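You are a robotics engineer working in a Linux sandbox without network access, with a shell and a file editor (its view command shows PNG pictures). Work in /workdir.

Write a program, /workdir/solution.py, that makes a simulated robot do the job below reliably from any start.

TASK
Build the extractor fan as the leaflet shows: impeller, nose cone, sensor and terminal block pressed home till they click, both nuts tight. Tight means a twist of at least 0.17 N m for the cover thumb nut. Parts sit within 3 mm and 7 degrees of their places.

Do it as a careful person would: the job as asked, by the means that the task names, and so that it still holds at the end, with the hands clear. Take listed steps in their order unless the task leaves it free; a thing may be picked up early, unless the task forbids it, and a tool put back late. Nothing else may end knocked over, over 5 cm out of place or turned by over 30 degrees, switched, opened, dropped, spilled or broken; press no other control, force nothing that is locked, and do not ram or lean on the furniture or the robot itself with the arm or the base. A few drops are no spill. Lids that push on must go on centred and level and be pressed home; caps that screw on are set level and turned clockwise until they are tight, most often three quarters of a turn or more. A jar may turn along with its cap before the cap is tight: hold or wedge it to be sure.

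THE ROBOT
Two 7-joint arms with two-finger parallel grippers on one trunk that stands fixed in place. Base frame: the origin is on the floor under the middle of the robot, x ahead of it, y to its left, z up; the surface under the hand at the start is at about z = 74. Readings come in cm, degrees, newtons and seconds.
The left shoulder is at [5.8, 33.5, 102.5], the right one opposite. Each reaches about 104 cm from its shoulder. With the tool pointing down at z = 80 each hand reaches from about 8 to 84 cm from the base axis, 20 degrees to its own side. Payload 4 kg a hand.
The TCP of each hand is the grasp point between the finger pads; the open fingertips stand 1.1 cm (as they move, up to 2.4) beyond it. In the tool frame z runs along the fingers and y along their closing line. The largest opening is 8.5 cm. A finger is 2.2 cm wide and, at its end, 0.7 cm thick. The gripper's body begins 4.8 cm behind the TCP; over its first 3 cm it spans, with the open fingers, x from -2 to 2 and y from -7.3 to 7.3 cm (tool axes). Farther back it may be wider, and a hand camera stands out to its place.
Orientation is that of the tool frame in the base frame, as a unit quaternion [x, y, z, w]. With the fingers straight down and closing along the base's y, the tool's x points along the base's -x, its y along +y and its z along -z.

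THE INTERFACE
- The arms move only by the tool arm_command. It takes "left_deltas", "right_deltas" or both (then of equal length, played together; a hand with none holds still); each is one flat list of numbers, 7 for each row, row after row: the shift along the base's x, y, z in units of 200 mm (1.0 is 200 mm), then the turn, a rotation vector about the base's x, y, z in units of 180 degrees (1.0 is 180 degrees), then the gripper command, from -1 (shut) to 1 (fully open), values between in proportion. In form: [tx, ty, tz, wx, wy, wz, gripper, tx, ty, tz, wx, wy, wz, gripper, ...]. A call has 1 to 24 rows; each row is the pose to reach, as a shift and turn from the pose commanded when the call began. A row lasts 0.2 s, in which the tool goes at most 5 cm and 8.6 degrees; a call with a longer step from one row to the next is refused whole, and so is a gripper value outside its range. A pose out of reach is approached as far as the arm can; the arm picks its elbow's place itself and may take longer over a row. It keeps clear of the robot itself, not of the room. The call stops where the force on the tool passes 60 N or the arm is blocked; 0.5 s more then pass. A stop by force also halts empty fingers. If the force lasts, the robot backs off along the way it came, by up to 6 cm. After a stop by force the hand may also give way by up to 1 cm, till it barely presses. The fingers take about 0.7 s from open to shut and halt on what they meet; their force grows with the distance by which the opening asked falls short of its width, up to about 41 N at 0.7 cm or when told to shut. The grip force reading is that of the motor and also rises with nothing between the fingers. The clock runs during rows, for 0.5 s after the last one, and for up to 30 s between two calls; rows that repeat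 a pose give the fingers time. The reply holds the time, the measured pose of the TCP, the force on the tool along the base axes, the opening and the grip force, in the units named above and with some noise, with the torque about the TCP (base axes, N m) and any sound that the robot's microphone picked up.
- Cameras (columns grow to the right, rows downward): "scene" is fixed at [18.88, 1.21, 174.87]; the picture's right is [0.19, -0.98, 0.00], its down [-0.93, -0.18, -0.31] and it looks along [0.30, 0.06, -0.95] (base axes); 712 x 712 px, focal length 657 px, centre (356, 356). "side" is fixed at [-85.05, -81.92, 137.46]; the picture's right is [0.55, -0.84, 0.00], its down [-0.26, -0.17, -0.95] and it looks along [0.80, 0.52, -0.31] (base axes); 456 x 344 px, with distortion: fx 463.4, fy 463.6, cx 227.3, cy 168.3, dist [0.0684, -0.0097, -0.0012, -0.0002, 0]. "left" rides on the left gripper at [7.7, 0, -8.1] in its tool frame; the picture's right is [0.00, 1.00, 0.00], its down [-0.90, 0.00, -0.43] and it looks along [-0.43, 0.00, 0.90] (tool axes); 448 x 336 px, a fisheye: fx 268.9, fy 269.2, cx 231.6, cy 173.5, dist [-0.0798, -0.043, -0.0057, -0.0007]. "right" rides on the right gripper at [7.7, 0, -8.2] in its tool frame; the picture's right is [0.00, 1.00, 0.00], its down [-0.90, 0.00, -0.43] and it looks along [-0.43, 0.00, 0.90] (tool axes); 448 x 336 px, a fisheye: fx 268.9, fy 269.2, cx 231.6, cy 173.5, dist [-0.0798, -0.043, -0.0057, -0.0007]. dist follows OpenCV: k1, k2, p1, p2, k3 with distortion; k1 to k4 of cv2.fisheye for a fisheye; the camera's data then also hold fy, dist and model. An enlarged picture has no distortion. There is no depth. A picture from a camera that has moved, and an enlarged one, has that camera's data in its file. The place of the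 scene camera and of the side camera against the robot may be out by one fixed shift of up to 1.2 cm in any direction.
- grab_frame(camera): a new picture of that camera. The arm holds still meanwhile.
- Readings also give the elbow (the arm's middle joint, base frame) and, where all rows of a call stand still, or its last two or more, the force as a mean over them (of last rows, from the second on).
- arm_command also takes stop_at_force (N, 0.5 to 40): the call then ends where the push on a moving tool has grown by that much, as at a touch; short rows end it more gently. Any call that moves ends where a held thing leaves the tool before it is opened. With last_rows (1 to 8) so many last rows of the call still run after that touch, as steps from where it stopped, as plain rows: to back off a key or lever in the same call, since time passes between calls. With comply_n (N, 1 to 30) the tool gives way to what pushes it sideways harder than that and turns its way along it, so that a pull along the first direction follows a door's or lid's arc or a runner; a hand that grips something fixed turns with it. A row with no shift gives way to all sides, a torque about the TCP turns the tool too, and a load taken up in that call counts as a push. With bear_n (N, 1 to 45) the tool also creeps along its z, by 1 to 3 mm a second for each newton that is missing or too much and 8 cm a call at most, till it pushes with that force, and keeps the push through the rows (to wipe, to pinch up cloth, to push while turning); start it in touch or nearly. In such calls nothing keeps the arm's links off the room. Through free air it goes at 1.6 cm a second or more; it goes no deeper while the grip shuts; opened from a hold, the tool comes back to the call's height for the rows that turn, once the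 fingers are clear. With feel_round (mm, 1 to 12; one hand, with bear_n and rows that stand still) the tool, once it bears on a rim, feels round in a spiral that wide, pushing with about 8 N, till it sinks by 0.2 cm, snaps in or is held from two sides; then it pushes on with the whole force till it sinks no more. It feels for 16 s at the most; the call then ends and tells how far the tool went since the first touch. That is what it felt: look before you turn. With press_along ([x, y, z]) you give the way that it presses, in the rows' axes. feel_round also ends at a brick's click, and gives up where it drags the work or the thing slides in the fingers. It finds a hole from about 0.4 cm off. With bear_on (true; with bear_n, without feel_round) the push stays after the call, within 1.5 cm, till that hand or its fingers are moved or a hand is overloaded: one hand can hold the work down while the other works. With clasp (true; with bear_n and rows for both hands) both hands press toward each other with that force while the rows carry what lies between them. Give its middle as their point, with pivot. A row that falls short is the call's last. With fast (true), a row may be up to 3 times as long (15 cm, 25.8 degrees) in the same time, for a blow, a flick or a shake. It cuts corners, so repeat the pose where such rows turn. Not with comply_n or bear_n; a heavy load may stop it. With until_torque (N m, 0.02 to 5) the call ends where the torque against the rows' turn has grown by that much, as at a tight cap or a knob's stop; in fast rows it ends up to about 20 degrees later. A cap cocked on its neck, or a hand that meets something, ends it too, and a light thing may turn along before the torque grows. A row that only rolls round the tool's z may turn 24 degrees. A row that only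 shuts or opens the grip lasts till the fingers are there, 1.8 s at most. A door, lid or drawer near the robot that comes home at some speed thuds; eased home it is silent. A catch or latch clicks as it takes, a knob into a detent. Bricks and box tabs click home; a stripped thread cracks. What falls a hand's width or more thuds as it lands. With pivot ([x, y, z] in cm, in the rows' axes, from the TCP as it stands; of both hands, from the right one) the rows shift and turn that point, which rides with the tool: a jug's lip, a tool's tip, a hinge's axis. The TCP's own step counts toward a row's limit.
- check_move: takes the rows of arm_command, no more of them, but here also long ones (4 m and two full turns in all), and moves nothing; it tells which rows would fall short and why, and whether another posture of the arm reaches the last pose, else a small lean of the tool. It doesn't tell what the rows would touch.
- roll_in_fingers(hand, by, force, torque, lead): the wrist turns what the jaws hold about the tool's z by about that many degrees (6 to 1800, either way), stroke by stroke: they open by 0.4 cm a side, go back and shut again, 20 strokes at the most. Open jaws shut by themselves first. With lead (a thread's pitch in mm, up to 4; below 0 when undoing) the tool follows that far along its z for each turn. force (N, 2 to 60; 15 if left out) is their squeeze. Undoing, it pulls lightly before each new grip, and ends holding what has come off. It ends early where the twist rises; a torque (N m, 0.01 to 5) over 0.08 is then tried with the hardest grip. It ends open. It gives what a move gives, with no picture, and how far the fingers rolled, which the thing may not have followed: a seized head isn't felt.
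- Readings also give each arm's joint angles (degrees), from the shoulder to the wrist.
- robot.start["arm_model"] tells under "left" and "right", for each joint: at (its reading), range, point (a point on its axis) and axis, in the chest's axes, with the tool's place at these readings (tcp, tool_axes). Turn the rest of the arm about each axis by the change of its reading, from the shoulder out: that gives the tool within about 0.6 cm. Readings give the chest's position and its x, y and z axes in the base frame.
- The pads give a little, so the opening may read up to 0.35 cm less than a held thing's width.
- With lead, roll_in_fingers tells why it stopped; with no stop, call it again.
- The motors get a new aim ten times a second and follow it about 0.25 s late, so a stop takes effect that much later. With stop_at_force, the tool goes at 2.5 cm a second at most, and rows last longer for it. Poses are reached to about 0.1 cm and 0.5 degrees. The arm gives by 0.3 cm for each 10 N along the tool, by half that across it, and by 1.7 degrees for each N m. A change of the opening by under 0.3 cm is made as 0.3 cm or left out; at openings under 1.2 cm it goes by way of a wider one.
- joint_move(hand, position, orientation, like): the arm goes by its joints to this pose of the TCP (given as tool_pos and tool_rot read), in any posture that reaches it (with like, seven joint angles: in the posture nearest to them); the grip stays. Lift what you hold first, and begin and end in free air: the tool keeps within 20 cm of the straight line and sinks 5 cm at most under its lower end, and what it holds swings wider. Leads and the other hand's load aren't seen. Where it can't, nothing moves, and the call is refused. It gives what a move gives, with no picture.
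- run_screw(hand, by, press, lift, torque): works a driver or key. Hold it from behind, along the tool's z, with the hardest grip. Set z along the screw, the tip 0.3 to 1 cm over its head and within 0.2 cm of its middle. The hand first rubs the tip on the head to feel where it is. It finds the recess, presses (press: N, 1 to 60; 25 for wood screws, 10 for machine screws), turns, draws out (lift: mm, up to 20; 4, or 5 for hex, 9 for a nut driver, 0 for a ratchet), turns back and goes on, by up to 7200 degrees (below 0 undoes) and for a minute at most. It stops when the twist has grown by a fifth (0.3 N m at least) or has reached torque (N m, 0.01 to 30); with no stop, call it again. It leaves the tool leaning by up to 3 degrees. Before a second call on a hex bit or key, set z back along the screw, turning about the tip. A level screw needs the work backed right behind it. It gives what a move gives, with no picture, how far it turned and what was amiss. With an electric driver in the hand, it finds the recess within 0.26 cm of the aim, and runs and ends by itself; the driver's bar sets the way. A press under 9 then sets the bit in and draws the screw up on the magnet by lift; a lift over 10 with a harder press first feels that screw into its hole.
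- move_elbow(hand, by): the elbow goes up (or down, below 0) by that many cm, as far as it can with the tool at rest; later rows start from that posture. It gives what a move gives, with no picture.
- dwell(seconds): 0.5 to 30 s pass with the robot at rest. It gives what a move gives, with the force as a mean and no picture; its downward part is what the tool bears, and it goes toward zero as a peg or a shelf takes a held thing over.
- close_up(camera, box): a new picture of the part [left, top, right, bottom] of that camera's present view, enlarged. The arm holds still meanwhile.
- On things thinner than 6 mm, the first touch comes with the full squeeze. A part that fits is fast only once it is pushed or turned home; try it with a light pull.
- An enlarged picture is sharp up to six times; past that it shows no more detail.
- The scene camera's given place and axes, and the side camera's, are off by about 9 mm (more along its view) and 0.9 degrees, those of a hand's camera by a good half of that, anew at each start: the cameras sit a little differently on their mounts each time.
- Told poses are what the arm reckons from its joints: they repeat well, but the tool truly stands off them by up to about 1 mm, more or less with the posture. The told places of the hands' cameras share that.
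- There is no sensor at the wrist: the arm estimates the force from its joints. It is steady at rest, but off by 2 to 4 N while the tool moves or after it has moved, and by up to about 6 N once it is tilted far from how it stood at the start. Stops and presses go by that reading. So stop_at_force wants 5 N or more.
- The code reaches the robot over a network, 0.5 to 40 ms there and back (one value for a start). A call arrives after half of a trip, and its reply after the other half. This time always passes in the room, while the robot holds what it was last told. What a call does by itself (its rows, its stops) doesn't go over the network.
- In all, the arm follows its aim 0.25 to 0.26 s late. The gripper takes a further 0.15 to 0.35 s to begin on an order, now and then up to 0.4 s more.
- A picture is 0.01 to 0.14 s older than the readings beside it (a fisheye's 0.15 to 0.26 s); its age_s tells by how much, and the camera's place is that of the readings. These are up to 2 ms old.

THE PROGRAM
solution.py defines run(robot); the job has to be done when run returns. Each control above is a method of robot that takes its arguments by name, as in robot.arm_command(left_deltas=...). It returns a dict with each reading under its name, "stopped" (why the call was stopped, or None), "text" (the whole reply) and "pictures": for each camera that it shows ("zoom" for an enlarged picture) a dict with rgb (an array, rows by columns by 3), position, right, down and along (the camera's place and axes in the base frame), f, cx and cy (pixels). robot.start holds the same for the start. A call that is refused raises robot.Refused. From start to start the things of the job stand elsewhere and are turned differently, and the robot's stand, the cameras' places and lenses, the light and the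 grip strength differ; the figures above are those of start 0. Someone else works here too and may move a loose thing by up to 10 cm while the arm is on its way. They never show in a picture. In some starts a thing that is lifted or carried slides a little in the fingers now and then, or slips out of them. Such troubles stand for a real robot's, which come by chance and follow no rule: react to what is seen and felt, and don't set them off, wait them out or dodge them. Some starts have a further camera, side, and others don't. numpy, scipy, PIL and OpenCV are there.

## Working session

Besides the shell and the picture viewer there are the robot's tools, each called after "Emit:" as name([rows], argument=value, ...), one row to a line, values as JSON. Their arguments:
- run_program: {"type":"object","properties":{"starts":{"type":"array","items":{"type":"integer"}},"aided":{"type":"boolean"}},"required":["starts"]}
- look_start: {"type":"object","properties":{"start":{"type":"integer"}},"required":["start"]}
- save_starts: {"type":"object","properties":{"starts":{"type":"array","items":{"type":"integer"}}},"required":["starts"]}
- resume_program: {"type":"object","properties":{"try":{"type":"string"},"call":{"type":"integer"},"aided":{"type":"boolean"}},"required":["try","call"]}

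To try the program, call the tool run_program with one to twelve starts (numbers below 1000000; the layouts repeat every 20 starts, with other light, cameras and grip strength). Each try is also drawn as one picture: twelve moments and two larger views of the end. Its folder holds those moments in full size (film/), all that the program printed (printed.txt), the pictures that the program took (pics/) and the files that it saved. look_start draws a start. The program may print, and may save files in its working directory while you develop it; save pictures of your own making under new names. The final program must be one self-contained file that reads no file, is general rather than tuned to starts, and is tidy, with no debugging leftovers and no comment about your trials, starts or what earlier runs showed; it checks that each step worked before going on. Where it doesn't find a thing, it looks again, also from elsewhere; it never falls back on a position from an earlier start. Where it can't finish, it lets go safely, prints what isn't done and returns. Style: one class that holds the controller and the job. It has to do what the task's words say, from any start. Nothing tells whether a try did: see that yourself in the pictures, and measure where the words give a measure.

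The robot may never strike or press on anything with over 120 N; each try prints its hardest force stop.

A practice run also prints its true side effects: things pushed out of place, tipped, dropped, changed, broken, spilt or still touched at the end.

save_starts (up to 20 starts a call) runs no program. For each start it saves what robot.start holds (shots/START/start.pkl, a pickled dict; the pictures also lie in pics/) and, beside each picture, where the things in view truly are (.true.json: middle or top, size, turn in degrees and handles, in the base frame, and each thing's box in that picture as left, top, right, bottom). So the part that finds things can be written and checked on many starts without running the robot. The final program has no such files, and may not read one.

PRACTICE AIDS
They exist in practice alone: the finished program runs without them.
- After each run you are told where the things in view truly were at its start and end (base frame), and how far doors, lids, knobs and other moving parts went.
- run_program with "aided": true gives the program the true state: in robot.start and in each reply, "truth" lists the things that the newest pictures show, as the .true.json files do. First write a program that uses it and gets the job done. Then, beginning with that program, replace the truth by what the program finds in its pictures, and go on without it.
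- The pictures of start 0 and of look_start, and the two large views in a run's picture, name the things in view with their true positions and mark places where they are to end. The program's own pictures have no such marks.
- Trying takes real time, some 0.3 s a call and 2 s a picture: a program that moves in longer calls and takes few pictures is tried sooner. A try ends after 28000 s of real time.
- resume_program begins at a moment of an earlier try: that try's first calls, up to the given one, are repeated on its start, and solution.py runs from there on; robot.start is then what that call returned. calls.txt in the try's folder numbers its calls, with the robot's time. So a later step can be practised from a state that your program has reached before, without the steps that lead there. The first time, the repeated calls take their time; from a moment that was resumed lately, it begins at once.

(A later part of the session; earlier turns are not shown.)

View /tmp/m.png

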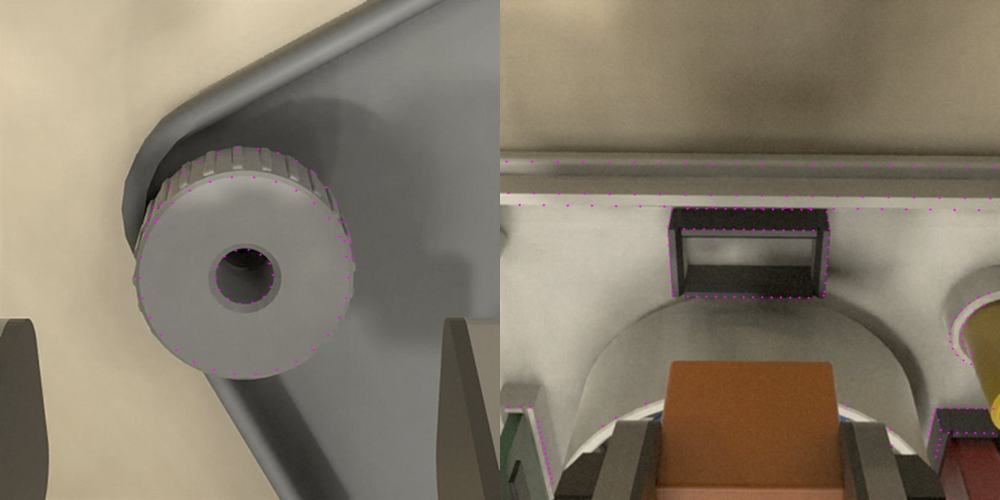

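```bash
cd /workdir && wc -l dev/core.py && cmp dev/core.py dev/core_v12.py; ls; sed -n 1,330p dev/core.py
```

```text
1501 dev/core.py
dev
dv.sh
ev.sh
lg.sh
m0.png
m12.png
m16.png
m4.png
m8.png
mk.sh
mont.py
pics
runs
shots
solution.py
start0
tv.py
v.png
v2.png
v3.png
"""Builds the extractor fan of the leaflet, guided by the two hand cameras.

Lengths are in cm and angles in degrees. Poses are 4x4 matrices in the base frame.
"""
from contextlib import suppress
from itertools import accumulate, product
from operator import itemgetter
from types import SimpleNamespace as Record

import cv2
import numpy as np
from scipy.spatial.transform import Rotation

first, second = itemgetter(0), itemgetter(1)


# ---------------------------------------------------------------- poses

def frame(position=(0, 0, 0), turn=(0, 0, 0)):
    pose = np.eye(4)
    pose[:3, :3] = cv2.Rodrigues(np.radians(np.array(turn, float)))[0]
    pose[:3, 3] = position
    return pose


def shift(x=0., y=0., z=0.):
    return frame((x, y, z))


def turn(x=0., y=0., z=0.):
    return frame(turn=(x, y, z))


def inv(pose):
    return np.linalg.inv(pose)


def carry(pose, points):
    return np.asarray(points, float) @ pose[:3, :3].T + pose[:3, 3]


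def turn_between(a, b):
    """Rotation vector, in base axes, that takes the axes of a to those of b."""
    return Rotation.from_matrix(b[:3, :3] @ a[:3, :3].T).as_rotvec(degrees=True)


def azimuth(vector):
    return np.degrees(np.arctan2(vector[1], vector[0]))


def wrap(angle, period=360.):
    return (angle + period / 2) % period - period / 2


def pointing_down(position, heading=0., lean=0.):
    """Tool pose with its camera toward `heading`; a positive lean raises the camera."""
    return shift(*position) @ turn(z=heading) @ turn(x=180) @ turn(y=lean)


def level(pose, z):
    """The pose set upright at a height."""
    return shift(*pose[:2, 3], z) @ turn(z=azimuth(pose[:, 0]))


def swing(a, b):
    """Rotation vector of the shortest turn from one direction to another."""
    axis = np.cross(a, b)
    return axis / max(norm(axis), 1e-9) * np.degrees(np.arctan2(norm(axis), np.dot(a, b)))


def norm(vectors):
    return np.linalg.norm(vectors, axis=-1)


def alike(a, b, reach):
    return norm((a - b)[:3, 3]) < reach and norm(turn_between(a, b)) < 20


def path(stations, step=3., angle=8.2):
    """Poses at most a step and an angle apart, on straight, eased legs from station to station."""
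    poses = []
    for start, goal in zip(stations, stations[1:]):
        span, rotation = (goal - start)[:3, 3], turn_between(start, goal)
        count = int(1.3 * max(norm(span) / step, norm(rotation) / angle) + .999)
        for t in np.linspace(0, 1, count + 1)[1:]:
            t -= .3 * np.sin(2 * np.pi * t) / (2 * np.pi)
            poses.append(turn(*rotation * t) @ start)
            poses[-1][:3, 3] = start[:3, 3] + span * t
    return poses or stations[-1:]


# ---------------------------------------------------------------- shapes
# An edge is a row of samples: point, tangent, and the way to its brighter side (or zero).
# A solid is an upright disc or box, hollow where it has an inner size.

def circle(radius, z, x=0., y=0., bright=0):
    count = int(np.clip(radius * 25, 14, 72))
    angles = (np.arange(count) + .5) * 2 * np.pi / count
    out = np.c_[np.cos(angles), np.sin(angles), np.zeros(count)]
    return np.hstack([(x, y, z) + radius * out, np.cross((0, 0, 1), out), bright * out])


def segment(start, end, bright=(0, 0, 0)):
    start, span = np.array(start, float), np.subtract(end, start)
    count = int(np.clip(norm(span) * 4, 3, 24))
    points = start + np.linspace(.1, .9, count)[:, None] * span
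    return np.hstack([points, np.tile(np.r_[span / norm(span), bright], (count, 1))])


def rectangle(a, b, z, x=0., y=0., bright=0):
    corners = [(x + a, y - b, z), (x + a, y + b, z), (x - a, y + b, z), (x - a, y - b, z)]
    outward = np.array([(1, 0, 0), (0, 1, 0), (-1, 0, 0), (0, -1, 0)])
    return np.vstack([segment(corners[i], corners[(i + 1) % 4], bright * outward[i])
                      for i in range(4)])


def cuboid(a, b, z0, z1, x=0., y=0., bright=0):
    uprights = [segment((x + i, y + j, z0), (x + i, y + j, z1)) for i in (-a, a) for j in (-b, b)]
    return np.vstack([rectangle(a, b, z, x, y, bright) for z in (z0, z1)] + uprights)


def placed(edges, pose):
    return np.hstack([carry(pose, edges[:, :3]), edges[:, 3:6] @ pose[:3, :3].T, edges[:, 6:] @ pose[:3, :3].T])


def disc(radius, z0, z1, x=0., y=0., inner=None):
    return Record(round=True, middle=np.array([x, y]), z0=z0, z1=z1, outer=radius, inner=inner)


def box(half, z0, z1, x=0., y=0., inner=None):
    return Record(round=False, middle=np.array([x, y]), z0=z0, z1=z1, outer=np.array(half),
                  inner=inner and np.array(inner))


def shape(edges, solids, flanks=(), period=0, hue=None, band=None, grain=.1, bulk=()):
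    """`flanks` (x, y, z0, z1, radius) are round walls, whose outline depends on the viewer.

    The shape repeats every `period` degrees about z (0: round) and is sought at `grain` cm a pixel.
    It shows its `hue` all over, or only at the points of a `band`.
    `bulk` is further room that it takes up without hiding its own edges.
    """
    edges = np.vstack(edges)
    top = max(solid.z1 for solid in solids)
    return Record(edges=edges, solids=solids, flanks=flanks, period=period, hue=hue, band=band, grain=grain,
                  bulk=solids + list(bulk), height=top, radius=norm(edges[:, :3] - (0, 0, top / 2)).max())


POSTS = ((6.4, -6.4), (-6.4, 6.4))
STUDS = [(x, y, z) for x, y in POSTS for z in (5, 6, 7, 8)]      # thin enough to pass between a box's edges

PLATE = shape(
    [circle(4.885, 4.13, bright=-1), circle(4.59, 4.13, bright=1),
     circle(2.254, 1.29, bright=-1), circle(1.936, 1.29, bright=1),
     circle(1.23, 1.5, -6.3, -4.5, -1), circle(.94, 1.5, -6.3, -4.5, 1),
     rectangle(7.81, 7.81, 1.39, bright=1), rectangle(8.105, 8.105, 1.39, bright=-1),
     rectangle(8.445, 8.445, .5, bright=-1), rectangle(.54, 2.84, 1.5, 6.4, 1.2, -1),
     cuboid(.94, 1.336, .5, 1.485, -6.4, .5, 1), cuboid(1.843, .94, .5, 1.48, 0, -6.35, 1)]
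    + [segment(*carry(turn(z=k), [(r0, .372 * s, .535), (r1, .372 * s, .535), (0, -s, 0)]))
       for k in (0, 90, 180, 270) for s in (-1, 1) for r0, r1 in ((.5, 1.9), (2.4, 4.5))]
    + [circle(.5, 6.82, x, y) for x, y in POSTS],
    [box((8.1, 8.1), .5, 1.39, inner=(7.81, 7.81)),
     disc(4.885, .5, 4.13, inner=4.59), disc(2.254, .5, 1.29, inner=1.936),
     disc(1.23, .5, 1.5, -6.3, -4.5, inner=.94), box((.54, 2.84), .5, 1.5, 6.4, 1.2),
     box((.94, 1.336), .5, 1.485, -6.4, .5), box((1.843, .94), .5, 1.48, 0, -6.35)]
    + [disc(r, .5, z, x, y) for x, y in POSTS for r, z in ((.5, 6.82), (.3, 8.3))],
    [(x, y, z0, z1, r) for x, y in POSTS for z0, z1, r in ((1.5, 6.82, .5), (6.82, 8.2, .3))],
    period=360, grain=.2)

TRAY = shape([rectangle(11.45, 14.45, 1.2, bright=1)], [box((11.4, 14.4), 0, 1.2, inner=(11.1, 14.1))],
             period=180, grain=.3, bulk=[box((11.5, 14.5), 0, 1.25, inner=(11.1, 14.1))])

HOLDER = shape([cuboid(.88, 2, 0, .95)], [box((.88, 2), 0, .95)])

BACKDROP = shape([cuboid(10, 20, 0, 32, x=10)], [box((10, 20), 0, 32, x=10)])

MOTOR = shape(
    [circle(1.9, z) for z in (.14, .79, 1.68, 2.24)]
    + [circle(1.75, 0), circle(1.75, 2.39), circle(.5, 2.56), circle(.22, 3.8)],
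    [disc(1.9, .14, 2.24), disc(1.75, 0, 2.39), disc(.5, 0, 2.56), disc(.3, 0, 3.8)],
    [(0, 0, .1, 2.24, 1.9), (0, 0, 2.56, 3.7, .3)],
    hue=26, band=np.vstack([circle(1.9, z)[:, :3] for z in (.95, 1.25, 1.55)]))

BLADE = np.array([(1.6, -.81, .2), (4.19, -.81, .2), (4.19, .865, 1.04), (1.6, .865, 1.04)])
IMPELLER = shape(
    [circle(1.39, 2.01), circle(.5, 2.63), circle(.5, 2.03)]
    + [segment(*carry(turn(z=k * 360 / 7), BLADE[i:i + 2])) for k in range(7) for i in range(3)],
    [disc(1.39, 0, 2.01), disc(.5, 0, 2.65)],
    [(0, 0, 1.2, 2.01, 1.39), (0, 0, 2.03, 2.63, .5)],
    period=360 / 7, hue=215, bulk=[disc(4.3, .1, 1.1)])

CONE = shape([circle(1.1, .05), circle(1.1, .67), circle(1.08, 1.05), circle(.6, 0, bright=1)],
             [disc(1.1, 0, .98), disc(.5, 0, 1.5)], [(0, 0, 0, .98, 1.1)])

CHIPS = np.vstack([rectangle(.475, .465, .3, -2.075, -1.265, -1), rectangle(.4, .815, .3, -2.35, 1.115)])
BOARD = shape([cuboid(.19, 2.5, 0, 4.2)] + [placed(CHIPS, turn(z=k) @ turn(y=90)) for k in (0, 180)],
              [box((.19, 2.5), 0, 4.2)], period=180, hue=130)

CAPACITOR = shape([circle(.895, .07), circle(.895, 3.7), circle(.76, 3.8)],
                  [disc(.895, 0, 3.7), disc(.76, 0, 3.8)], [(0, 0, 0, 3.7, .895)], hue=48)

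SENSOR = shape([cuboid(.58, .98, .02, 3.38)], [box((.58, .98), .02, 3.38)], period=180, hue=0)

TERMINAL = shape([cuboid(.58, 1.48, .02, 2.98)], [box((.58, 1.48), .02, 2.98)], period=180, hue=24)

COVER = shape(
    [cuboid(8.5, 8.5, 0, 6.7), circle(1.7, 8.11), circle(1.51, 8.3)]
    + [circle(.42, 6.7, x, y, 1) for x, y in POSTS]
    + [circle(2.005 + .749 * k + .338 * i, 6.82, bright=2 * i - 1) for k in range(6) for i in (0, 1)],
    [box((8.5, 8.5), 0, 6.7), disc(1.7, 6.7, 8.11), disc(1.51, 6.7, 8.3)],
    [(0, 0, 6.9, 8.11, 1.7)], period=180, grain=.15)

NUT = shape([circle(1.2, 2.15), circle(.33, 2.12, bright=1), circle(1.2, .78), circle(.69, 0)],
            [disc(1.2, .78, 2.15, inner=.4), disc(.69, 0, .78)],
            [(0, 0, .88, 2.05, 1.26), (0, 0, 0, .78, .69)], bulk=[disc(1.25, .78, 2.15)])

SHAPES = {'plate': PLATE, 'parts tray': TRAY, 'cover tray': TRAY, 'motor': MOTOR,
          'impeller': IMPELLER, 'nose cone': CONE, 'timer board': BOARD, 'capacitor': CAPACITOR,
          'sensor': SENSOR, 'terminal block': TERMINAL, 'cover': COVER,
          'first nut': NUT, 'second nut': NUT, 'holder': HOLDER,
          'behind parts tray': BACKDROP, 'behind cover tray': BACKDROP}


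def step(tray, seat, depth, grips, tilts, thread=0., clicks=False, marked=False):
    """A part comes from a tray and goes `depth` into its `seat` on the plate.

    Its `grips` are (heading, width, height of the fingertips). It can rest at any of the `tilts`, and
    comes at the first. A nut has that much `thread` to run down. A `marked` part shows which way up it
    belongs only by the look of its top face.
    """
    return Record(tray=tray, seat=seat, depth=depth, grips=grips, tilts=tilts, thread=thread, clicks=clicks,
                  marked=marked)


STEPS = {
    'motor': step('parts tray', shift(z=.535), .76, [(0, 3.8, 1.05)], (0, 90, 137)),
    'impeller': step('parts tray', shift(z=3.1), 1.25, [(0, 2.78, 1.25)], (0, 157), clicks=True),
    'nose cone': step('parts tray', shift(z=5.12), .65, [(0, 2.2, .2)], (0, 90, 180), clicks=True),
    'timer board': step('parts tray', shift(6.4, 1.2, .5), 1, [(0, 5, 2.6)], (0, 90)),
    'capacitor': step('parts tray', shift(-6.3, -4.5, .5), 1, [(0, 1.8, 2)], (0, 90, 180), marked=True),
    'sensor': step('parts tray', shift(-6.4, .5, .5), 1, [(0, 2, 2.1)], (90, 0), clicks=True, marked=True),
    'terminal block': step('parts tray', shift(0, -6.35, .5) @ turn(z=90), 1, [(0, 3, 1.8)], (90, 0),
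                           clicks=True, marked=True),
    'cover': step('cover tray', shift(z=.5), 1.5, [(0, 3.4, 6.95), (90, 3.4, 6.95)], (0,)),
    'first nut': step('cover tray', shift(*POSTS[0], 7.29), 1, [(0, 2.5, 1.1)], (0, 54, 90, 180), thread=.58),
    'second nut': step('cover tray', shift(*POSTS[1], 7.29), 1, [(0, 2.5, 1.1)], (0, 54, 90, 180), thread=.58),
}


def is_round(name):
    return SHAPES[name].period < 180


def middle(name, pose):
    return carry(pose, (0, 0, SHAPES[name].height / 2))


def hull(name, pose):
    """Points that span a thing at a pose."""
    return np.vstack([pose[:3, 3], carry(pose, SHAPES[name].edges[:, :3])])


def turned(name, pose, rotation):
    """The pose after a turn about the thing's middle, by a rotation vector in base axes."""
    centre = middle(name, pose)
    return frame(centre, rotation) @ shift(*-centre) @ pose


def grounded(name, pose, floor=0.):
    return shift(z=floor - hull(name, pose)[:, 2].min()) @ pose


def settled(name, pose, floor):
    """The pose in which a part comes to rest when it is let go on a floor."""
    up = pose[2, :3]
    ups = np.vstack([np.eye(3), -np.eye(3)])
    if is_round(name):
        ups = [(turn(z=azimuth(up)) @ turn(y=tilt))[:3, 2] for tilt in STEPS[name].tilts]
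    return grounded(name, turned(name, pose, swing(pose[:3, :3] @ max(ups, key=up.dot), (0, 0, 1))), floor)


def rests(name, tilts=None):
    """The ways in which a part can lie on a level floor, or lean on something at other tilts."""
    on_edge = [turn(x=90)] if STEPS[name].marked and not is_round(name) else []
    return [grounded(name, pose) for pose in [turn(y=tilt) for tilt in tilts or STEPS[name].tilts] + on_edge]


def leanings(name, step):
    return rests(name, range(0, min(max(STEPS[name].tilts) + 45, 181), step))


def twins(name):
    """The turns about its axis that leave a part as it was."""
    return [turn(z=angle) for angle in range(0, 360, 15 if is_round(name) else 180)]


def fingertip(opening):
    """How far the fingertips stand beyond the TCP."""
    return .95 * np.sqrt(5.715 ** 2 - (opening / 2 - .49) ** 2) - 2.99


def gripper(opening):
    """The solids of a hand, in its tool frame."""
    tip, y = fingertip(opening), opening / 2
    fingers = [box(half, z0, z1, y=side * (y + offset)) for side in (-1, 1)
               for half, z0, z1, offset in (((1.1, .33), tip - 3.75, tip, .33),
                                            ((1.1, .3), tip - 4.3, tip - .65, .95),
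                                            ((1.8, 1.55), -5.5, tip - 4.2, 1.55))]
    return fingers + [box((2, 6.3 + .14 * opening), -10, -4.9), box((4.6, 4.6), -32, -9.5),
                      box((1.2, 2), -12.2, -8.4, x=-4.2), box((3, 1.4), -11.7, -8.3, x=7),
                      box((4, 4.6), -16.3, -14, x=4)]


def wire(solids):
    """Points along the edges of boxes, close together on the slim ones."""
    points = []
    for solid in solids:
        low = np.r_[solid.middle - solid.outer, solid.z0]
        high = np.r_[solid.middle + solid.outer, solid.z1]
        step = .3 if solid.outer[1] < .5 else .9
        grid = np.stack(np.meshgrid(*[np.linspace(a, b, int((b - a) / step) + 2)
                                      for a, b in zip(low, high)]), -1).reshape(-1, 3)
        points.append(grid[(np.isclose(grid, low) | np.isclose(grid, high)).sum(1) >= 2])
    return np.vstack(points)


def distance(points, solids):
    """The least distance from any of the points to any of the solids, below zero inside."""
    least = np.inf
    for solid in solids:
        offset = np.abs(points[:, :2] - solid.middle)
```

```bash
cd /workdir && sed -n 330,760p dev/core.py
```

```text
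        offset = np.abs(points[:, :2] - solid.middle)

        def beyond(size):
            if solid.round:
                return norm(offset) - size
            return norm(np.maximum(offset - size, 0)) + np.minimum((offset - size).max(1), 0)

        across = beyond(solid.outer)
        if solid.inner is not None:
            across = np.maximum(across, -beyond(solid.inner))
        gaps = np.c_[across, np.maximum(solid.z0 - points[:, 2], points[:, 2] - solid.z1)]
        least = min(least, (norm(np.maximum(gaps, 0)) + np.minimum(gaps.max(1), 0)).min())
    return least


def hidden(points, eye, solids, slack=.03):
    """Which of the points the solids hide from the eye."""
    rays = np.where(np.abs(eye - points) < 1e-9, 1e-9, eye - points)
    result = np.zeros(len(points), bool)
    for solid in solids:
        start, ray = points[:, :2] - solid.middle, rays[:, :2]

        def crossing(size):
            if solid.round:
                a, b = (ray * ray).sum(1), (start * ray).sum(1)
                root = np.sqrt(np.maximum(b * b - a * ((start * start).sum(1) - size ** 2), 0))
                return (-b - root) / a, (-b + root) / a
            sides = np.stack([(-size - start) / ray, (size - start) / ray])
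            return sides.min(0).max(1), sides.max(0).min(1)

        levels = (np.array([[solid.z0 + slack], [solid.z1 - slack]]) - points[:, 2]) / rays[:, 2]
        enter, leave = crossing(solid.outer - slack)
        near = np.maximum(np.maximum(levels.min(0), enter), 0)
        far = np.minimum(np.minimum(levels.max(0), leave), 1)
        hit = near < far
        if solid.inner is not None:
            enter, leave = crossing(solid.inner + slack)
            hit &= (near < enter) | (far > leave)
        result |= hit
    return result


def outline(model, eye):
    """The edge samples of a shape that an eye, given in the shape's frame, can see."""
    edges = [model.edges]
    for x, y, z0, z1, radius in model.flanks:
        toward = eye[:2] - (x, y)
        if norm(toward) > radius:
            for angle in np.radians(azimuth(toward)) + np.arccos(radius / norm(toward)) * np.array([-1, 1]):
                spot = (x + radius * np.cos(angle), y + radius * np.sin(angle))
                edges.append(segment((*spot, z0), (*spot, z1)))
    edges = np.vstack(edges)
    return edges[~hidden(edges[:, :3], eye, model.solids)]


# ---------------------------------------------------------------- the robot and the job

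SIDE = {'left': 1, 'right': -1}
MOUNT = shift(7.7, 0, -8.15) @ turn(y=-25.47) @ turn(z=90)
STIFFNESS = np.array([25, 25, 15])      # N a cm by which the commanded pose lies beyond a touch
TRAY_FLOOR = .4
HEADROOM = 5.5          # height over the table that clears any small part
THREAD_PITCH = .1
TIGHT = .3              # N m, well over the 0.17 asked for

# Joint angles: parked with the elbow up and out, and the lowest and highest that are easy and that are usable.
HOME = np.array([-78.4, 16.3, -78.5, 98.6, 16.3, 78.5, -2.9])
EASY = np.array([(-110, -80, -120, 65, -90, 35, -60), (110, 80, 120, 130, 90, 88, 60)])
USABLE = np.array([(-173, -108, -173, 15, -173, 8, -173), (173, 108, 173, 144, 173, 115, 173)])
ELBOW_ROOM = 55         # a wall may stand beside the table: no joint goes farther to the side

# How far a pose may be off along and about x, y and z.
FREE = (2, 2, 2, 5, 5, 10)
RESTING = (1, 1, .01, .1, .1, 10)
TUMBLED = (2, 2, 2, 20, 20, 20)
ONE_VIEW = (.1, .1, .1, .5, .5, 1)      # the arm's own error, which differs from view to view


class Mishap(Exception):
    """An attempt went wrong; another may succeed."""


class FanBuilder:
    def __init__(self, robot):
        self.robot = robot
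        self.readings = dict(robot.start)
        self.chest = shift(*robot.start['chest position'])
        self.arm = {hand: Record(**{key: np.array(value) for key, value in robot.start['arm_model'][hand].items()})
                    for hand in SIDE}
        self.home = {hand: self.kinematics(hand, HOME)[0] for hand in SIDE}
        self.lens = {hand: robot.start['pictures'][hand] for hand in SIDE}
        self.bias = {hand: np.eye(4) for hand in SIDE}
        self.mount = {hand: MOUNT for hand in SIDE}
        self.white = {hand: np.ones(3) for hand in SIDE}
        self.asked = {hand: 8.5 for hand in SIDE}
        self.held = {hand: None for hand in SIDE}
        self.worker = {}        # tray: the hand on its side
        self.where = {}         # thing: its pose, as far as it is known
        self.seated = {}        # part: its pose on the plate
        self.clicked = set()
        self.finished = []
        self.tried = []         # tool poses of the grasps made so far
        self.barred = []        # tool poses on the way to which the arm was blocked
        self.last_seen = None
        self.heard = []
        self.table = 74.
        self.table_for = {}     # hand: the table's height as its camera sees it
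        self.busy = set(SIDE)
        self.still = False
        self.aim = {hand: self.pose(hand) for hand in SIDE}

    # ------------------------------------------------------------ moving

    def call(self, control, **arguments):
        """Uses a control, takes its readings and notices a load that is gone."""
        try:
            reply = getattr(self.robot, control)(**arguments)
        except self.robot.Refused as refusal:
            raise Mishap(str(refusal)) from refusal
        self.readings.update(reply)
        self.still = control in ('dwell', 'close_up')
        self.heard.append(str(reply.get('heard')))
        for hand, load in self.held.items():
            if load and self.read(hand, 'opening') < load.width - .7:
                self.held[hand], self.aim[hand] = None, self.pose(hand)
                self.last_seen = middle(load.name, self.aim[hand] @ load.pose)
                raise Mishap(f'the {load.name} left the fingers')
        return reply

    def read(self, hand, name):
        return np.array(self.readings[f'{hand}_{name}'], float)

    def pose(self, hand):
        """The tool's pose from the readings, less the offset that they have against the camera's."""
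        pose = shift(*self.read(hand, 'tool_pos') + self.bias[hand][:3, 3])
        told = Rotation.from_quat(self.read(hand, 'tool_rot')).as_matrix()
        pose[:3, :3] = self.bias[hand][:3, :3] @ told
        return pose

    def bearing(self, hand, point):
        """The direction from an arm's shoulder to a point."""
        return azimuth(point - carry(self.chest, self.arm[hand].point[1]))

    def kinematics(self, hand, joints):
        """The tool's pose at some joint angles, and the axes and places of the joints."""
        arm, links = self.arm[hand], np.tile(np.eye(4), (7, 1, 1))
        links[:, :3, :3] = Rotation.from_rotvec(arm.axis * np.radians(joints - arm.at)[:, None]).as_matrix()
        links[:, :3, 3] = arm.point - np.einsum('nij,nj->ni', links[:, :3, :3], arm.point)
        links = self.chest @ np.array(list(accumulate(links, np.matmul)))
        tool = shift(*arm.tcp)
        tool[:3, :3] = arm.tool_axes.T
        axes, points = (np.einsum('nij,nj->ni', links[:, :3, :3], vectors) for vectors in (arm.axis, arm.point))
        return links[-1] @ tool, axes, points + links[:, :3, 3]

    def rehearse(self, hand, joints, poses, room=ELBOW_ROOM):
        """The strain after an arm follows poses with the least motion: 0 if easy, 1 if it meets a limit."""
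        for pose in poses + 2 * poses[-1:]:
            tool, axes, points = self.kinematics(hand, joints)
            strain = ((joints - EASY) / (USABLE - EASY)).max()
            if strain >= 1 or np.abs(points[:, 1]).max() > room:
                return 1
            slopes = np.hstack([np.cross(axes, tool[:3, 3] - points) / 100, axes]).T
            error = np.r_[np.degrees((pose - tool)[:3, 3] / 100), turn_between(tool, pose)]
            joints = joints + slopes.T @ np.linalg.solve(slopes @ slopes.T + 1e-5 * np.eye(6), error)
        return np.clip(strain, 0, 1)

    def strain(self, hand, pose):
        if any(alike(pose, barred, 5) for barred in self.barred):
            return 1
        return self.rehearse(hand, HOME, path([self.home[hand], pose], 10, 25), ELBOW_ROOM - 3)

    def follow(self, hand, poses, **options):
        """Plays poses as rows and keeps track of the commanded pose; returns the last reply."""
        calls = -(-len(poses) // 24)
        start = self.aim[hand]
        for batch in np.array_split(poses, calls):
            rows = [np.r_[(pose[:3, 3] - start[:3, 3]) / 20, turn_between(start, pose) / 180,
                          self.asked[hand] / 4.25 - 1] for pose in batch]
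            reply = self.call('arm_command', **{hand + '_deltas': np.ravel(rows).tolist()}, **options)
            way, start = batch[-1][:3, 3] - start[:3, 3], batch[-1]
            if reply['stopped']:
                break
        reached = self.pose(hand)
        offset, twist = reached[:3, 3] - start[:3, 3], turn_between(start, reached)
        along = way * (way @ offset) / max(way @ way, 1e-9)
        if reply['stopped']:
            on_line = norm(offset - along) < .2 and norm(twist) < 1
            self.aim[hand] = shift(*along) @ start if on_line else reached
        elif norm(self.read(hand, 'ft_force')) > 9:
            self.aim[hand] = start
        else:
            trust = 1 if norm(offset) > .35 else .25
            self.aim[hand] = frame(start[:3, 3] + trust * offset, trust * twist) @ frame(-start[:3, 3]) @ start
        return reply

    def move(self, hand, goal, step=3., **options):
        return self.follow(hand, path([self.aim[hand], goal], step), **options)

    def grip(self, hand, opening):
        self.asked[hand] = float(np.clip(opening, 0, 8.5))
        self.follow(hand, [self.aim[hand]])
        return float(self.read(hand, 'opening'))

    def clearance(self, points, ignore=()):
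        """The least distance from points to the things that are known, up to 3 cm."""
        least = 3.
        for name, pose in self.where.items():
            if name not in ignore:
                model = SHAPES[name]
                local = carry(inv(pose), points)
                local = local[norm(local - (0, 0, model.height / 2)) < model.radius + 3]
                if len(local):
                    least = min(least, distance(local, model.bulk))
        return least

    def route(self, hand, goal):
        """The lowest way to a pose that the arm can follow with its hand and load clear; None if there is none."""
        points = np.vstack([wire(gripper(w)) for w in (self.read(hand, 'opening'), self.asked[hand])])
        if self.held[hand]:
            points = np.vstack([points, hull(self.held[hand].name, self.held[hand].pose)])
        start = self.aim[hand]
        for height in np.arange(min(start[2, 3], goal[2, 3]), self.table + 40, 1.5):
            leave, arrive = (shift(z=max(height - pose[2, 3], 0)) @ pose for pose in (start, goal))
            midway = (leave + arrive)[:3, 3] / 2
            for stations in ([leave, arrive], [leave, pointing_down(midway, self.bearing(hand, midway)), arrive]):
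                swept = (carry(pose, points) for pose in [leave, arrive] + path(stations, 1.5))
                if all(p[:, 2].min() > self.table + HEADROOM and self.clearance(p) > 1.2 for p in swept):
                    poses = path([start] + stations + [goal], 2 if self.held[hand] else 3)
                    if self.rehearse(hand, self.read(hand, 'joint angles'), poses) < 1:
                        return poses
        return None

    def travel(self, hand, goal, opening=None):
        """Goes to a pose, with the other arm out of the way."""
        for other in self.busy - {hand}:
            self.park(other)
        if opening is not None:
            self.asked[hand] = float(np.clip(opening, 0, 8.5))
        self.busy = {hand}
        for again in (False, True):
            poses = None if again else self.route(hand, goal)
            if not poses:
                self.unwind(hand)
                poses = self.route(hand, goal)
            stopped = self.follow(hand, poses)['stopped'] if poses else 'no way'
            if stopped:
                self.barred += [goal] * ('blocked' in stopped)
                raise Mishap(f'the way of the {hand} hand is barred')
            reached = self.pose(hand)
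            if norm((reached - goal)[:3, 3]) < 1 and norm(turn_between(reached, goal)) < 4:
                return
        raise Mishap(f'the {hand} hand did not get where it was sent')

    def unwind(self, hand):
        """Rises and takes the parked posture joint by joint; a load is carried there by rows first."""
        self.move(hand, shift(z=max(self.table + 26 - self.aim[hand][2, 3], 0)) @ self.aim[hand])
        if self.held[hand] and (poses := self.route(hand, self.home[hand])):
            self.follow(hand, poses)
        self.call('joint_move', hand=hand, position=self.home[hand][:3, 3].tolist(), like=HOME.tolist(),
                  orientation=Rotation.from_matrix(self.home[hand][:3, :3]).as_quat().tolist())
        self.aim[hand] = self.pose(hand)

    def park(self, hand):
        self.asked[hand] = 8.5
        poses = self.route(hand, self.home[hand])
        if poses:
            self.follow(hand, poses)
        if np.abs(self.read(hand, 'joint angles') - HOME).max() > 30:
            self.unwind(hand)
        self.busy.discard(hand)

    def back_off(self, hand, opening, height=3.):
        """Lets go and rises."""
        self.held[hand] = None
        self.grip(hand, opening)
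        self.move(hand, shift(z=height) @ self.aim[hand], 1.5)

    # ------------------------------------------------------------ seeing

    def picture(self, hand, point, size):
        """An enlarged picture, about `size` cm wide, of the place round a point."""
        if not self.still:
            self.call('dwell', seconds=.5)
        self.table = self.table_for.get(hand, self.table)
        lens = self.lens[hand]
        local = carry(inv(self.pose(hand) @ self.mount[hand]), point)
        square = local[:2] + size / 2 * np.array([[-1, -1], [1, -1], [1, 1], [-1, 1]])
        matrix = np.array([[lens['f'], 0, lens['cx']], [0, lens['fy'], lens['cy']], [0, 0, 1]])
        u, v = cv2.fisheye.distortPoints(square[None] / local[2], matrix, np.array(lens['dist']))[0].T
        rows, columns = lens['rgb'].shape[:2]
        left, top = np.clip([max(u[0], u[3]), max(v[0], v[1])], 0, [columns - 40, rows - 40])
        right, bottom = np.clip([min(u[1], u[2]), min(v[2], v[3])], [left + 40, top + 40], [columns, rows])
        reply = self.call('close_up', camera=hand, box=[int(left), int(top), int(right), int(bottom)])
        shot = reply['pictures']['zoom']
        camera = shift(*shot['position'])
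        camera[:3, :3] = Rotation.from_matrix(np.c_[shot['right'], shot['down'], shot['along']]).as_matrix()
        tool = camera @ inv(MOUNT)
        self.bias[hand] = np.eye(4)
        told = self.pose(hand)
        self.bias[hand] = frame(tool[:3, 3] - told[:3, 3], turn_between(told, tool))
        image = cv2.GaussianBlur(10 * np.sqrt(shot['rgb'].astype(np.float32) + 4), (0, 0), .8)
        return Record(hand=hand, tool=tool, rgb=shot['rgb'], image=image, f=shot['f'],
                      centre=np.array([shot['cx'], shot['cy']]) - .5, opening=self.read(hand, 'opening'),
                      noise=float(np.median(norm(np.diff(image, axis=1)))) / np.sqrt(3))

    def camera(self, view):
        return view.tool @ self.mount[view.hand]

    def project(self, view, points):
        local = carry(inv(self.camera(view)), points)
        return local[:, :2] / np.maximum(local[:, 2:], 1e-3) * view.f + view.centre, local[:, 2]

    def sample(self, image, pixels):
        pixels = pixels.astype(np.float32)
        return cv2.remap(image, pixels[..., 0], pixels[..., 1], cv2.INTER_LINEAR,
                         borderMode=cv2.BORDER_REPLICATE)

    def screened(self, eye, points, name):
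        """Which points another known thing hides from an eye."""
        return np.any([hidden(carry(inv(pose), points), carry(inv(pose), eye), SHAPES[other].bulk, .06)
                       for other, pose in self.where.items() if other != name] + [np.zeros(len(points))], axis=0)

    def in_sight(self, view, points, name):
        """Which points lie in the picture, behind neither the hand, its load nor another known thing."""
        eye = self.camera(view)[:3, 3]
        pixels, depth = self.project(view, points)
        seen = (depth > 1) & (pixels > 5).all(1) & (pixels < np.array(view.image.shape[1::-1]) - 6).all(1)
        screens = [(view.tool, gripper(view.opening)[:7], .05)]
        load = self.held[view.hand]
        if load and load.name != name:
            screens.append((view.tool @ load.pose, SHAPES[load.name].bulk, -.1))
        for pose, solids, slack in screens:
            seen &= ~hidden(carry(inv(pose), points), carry(inv(pose), eye), solids, slack)
        return seen & ~self.screened(eye, points, name)

    def match(self, view, name, pose, window):
        """Pairs a thing's edge samples with the picture's edges up to `window` cm beside them."""
        edges = outline(SHAPES[name], carry(inv(pose), self.camera(view)[:3, 3]))
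        edges = edges[self.in_sight(view, carry(pose, edges[:, :3]), name)]
        pixels, depth = self.project(view, carry(pose, edges[:, :3]))
        along, bright = (self.project(view, carry(pose, edges[:, :3] + .01 * edges[:, i:i + 3]))[0] - pixels
                         for i in (3, 6))
        if len(edges) == 0:
            return Record(view=view, points=np.zeros((0, 3)), planes=np.zeros((0, 3)),
                          weights=np.zeros(0), offsets=np.zeros(0), sought=0, pixel=1.)
        along /= norm(along)[:, None] + 1e-9
        across = along[:, ::-1] * (-1, 1)
        pixel = np.median(depth) / view.f
        reach = max(3, int(window / pixel) + 2)
        steps = np.arange(-reach - 1, reach + 2)
        line = pixels[:, None] + steps[:, None] * across[:, None]
        profile = sum(self.sample(view.image, line + k * along[:, None]) for k in range(-2, 3)) / 5
        slope = (profile[:, 2:] - profile[:, :-2]) / 2
        strength = norm(slope) / np.sqrt(3)
        strength[slope.sum(2) * (bright * across).sum(1)[:, None] < 0] = 0
        before, here, after = strength[:, :-2], strength[:, 1:-1], strength[:, 2:]
        steps = steps[2:-2]
        peaks = (here >= before) & (here > after) & (here > max(.6, 1.5 * view.noise))
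        merit = peaks * np.sqrt(here) * np.exp(-(steps / reach) ** 2)
        found = np.nonzero(merit.max(1) > 0)[0]
        best = merit.argmax(1)[found]
        before, here, after = before[found, best], here[found, best], after[found, best]
        offsets = steps[best] + .5 * (before - after) / np.minimum(before - 2 * here + after, -1e-6)
        across = across[found]
        spots = (pixels[found] + offsets[:, None] * across - view.centre) / view.f
        planes = np.c_[across, -(across * spots).sum(1)]
        return Record(view=view, points=edges[found, :3], planes=planes / norm(planes)[:, None],
                      weights=np.minimum(here / 4, 1), offsets=offsets * pixel,
                      sought=len(edges), pixel=pixel)

    def adjust(self, matches, pose, guess, spread, window, axes, calibrate=False):
        """Least squares of the matches for a pose near `guess`, and for the camera's mount if asked."""
        hand = matches[0].view.hand
        stiffness = 1 / np.r_[spread, (1, 1, 1, 2, 2, 2) if calibrate else [1e-6] * 6] ** 2
        for _ in range(6):
            astray = inv(MOUNT) @ self.mount[hand]
            prior = np.r_[axes.T @ (pose[:3, 3] - guess[:3, 3]), axes.T @ turn_between(guess, pose),
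                          calibrate * astray[:3, 3], calibrate * turn_between(np.eye(4), astray)]
            normal, gradient = np.diag(stiffness), stiffness * prior
            for match in matches:
                camera = self.camera(match.view)
                points = carry(pose, match.points)
                local, planes = carry(inv(camera), points), match.planes @ camera[:3, :3].T
                errors = (local * match.planes).sum(1)
                slopes = np.hstack([planes @ axes, np.radians(np.cross(points - pose[:3, 3], planes) @ axes),
                                    -match.planes, np.radians(np.cross(match.planes, local))])
                scale = max(window / 4, match.pixel / 2)
                weights = match.weights / (scale ** 2 + errors ** 2) * min(1, 30 / max(len(errors), 1))
                normal += slopes.T @ (weights[:, None] * slopes)
                gradient += slopes.T @ (weights * errors)
            change = -np.linalg.solve(normal, gradient)
            position = pose[:3, 3] + axes @ change[:3]
            pose = turn(*axes @ change[3:6]) @ pose
            pose[:3, 3] = position
            if calibrate:
                self.mount[hand] = self.mount[hand] @ frame(change[6:9], change[9:])
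        return pose

    def fit(self, views, name, guess, spread=RESTING, window=.3, axes=np.eye(3), calibrate=False):
        """Refines a pose; also returns the share of the visible edges that the pictures bear out."""
        pose = guess
        for width in np.geomspace(window, .05, 5):
            matches = [self.match(view, name, pose, width) for view in views]
            pose = self.adjust(matches, pose, guess, spread, width, axes, calibrate)
        matches = [self.match(view, name, pose, .1) for view in views]
        close = sum((np.abs(m.offsets) < max(.04, m.pixel)).sum() for m in matches)
        return pose, close / max(sum(m.sought for m in matches), 20)

    def tint(self, hand, rgb, hue):
        """How well each pixel shows a hue, from 0 to 1."""
        hsv = cv2.cvtColor((rgb / self.white[hand]).astype(np.float32), cv2.COLOR_RGB2HSV)
        width = 12 if hue < 90 else 35
        return (np.clip(2 - np.abs(wrap(hsv[..., 0] - hue)) / width * 1.5, 0, 1)
                * np.clip((hsv[..., 1] - .25) / .25, 0, 1))

    def unexplained(self, view, name):
        """A mask of the picture without the edges of the plate and the parts that are known."""
        mask, eye = np.ones(view.image.shape[:2], np.float32), self.camera(view)[:3, 3]
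        for other, pose in self.where.items():
            if name in STEPS and other != name and (other in STEPS or other == 'plate'):
                edges = placed(outline(SHAPES[other], carry(inv(pose), eye)), pose)
                edges = edges[~self.screened(eye, edges[:, :3], other)]
                (starts, depth), (ends, _) = (self.project(view, edges[:, :3] + k * edges[:, 3:6]) for k in (-.2, .2))
                strokes = np.stack([starts, ends], 1)[depth > 3].round().astype(np.int32)
                cv2.polylines(mask, strokes, False, 0, int(.2 * view.f / norm(eye - pose[:3, 3])) + 1)
        return mask

    def top_view(self, view, name, corner, count):
        """Edge directions and a thing's colour in a picture, laid out on a level grid from a corner."""
        camera, hue, grain = self.camera(view), SHAPES[name].hue, SHAPES[name].grain
        lens = np.array([[view.f, 0, view.centre[0]], [0, view.f, view.centre[1]], [0, 0, 1]])
```

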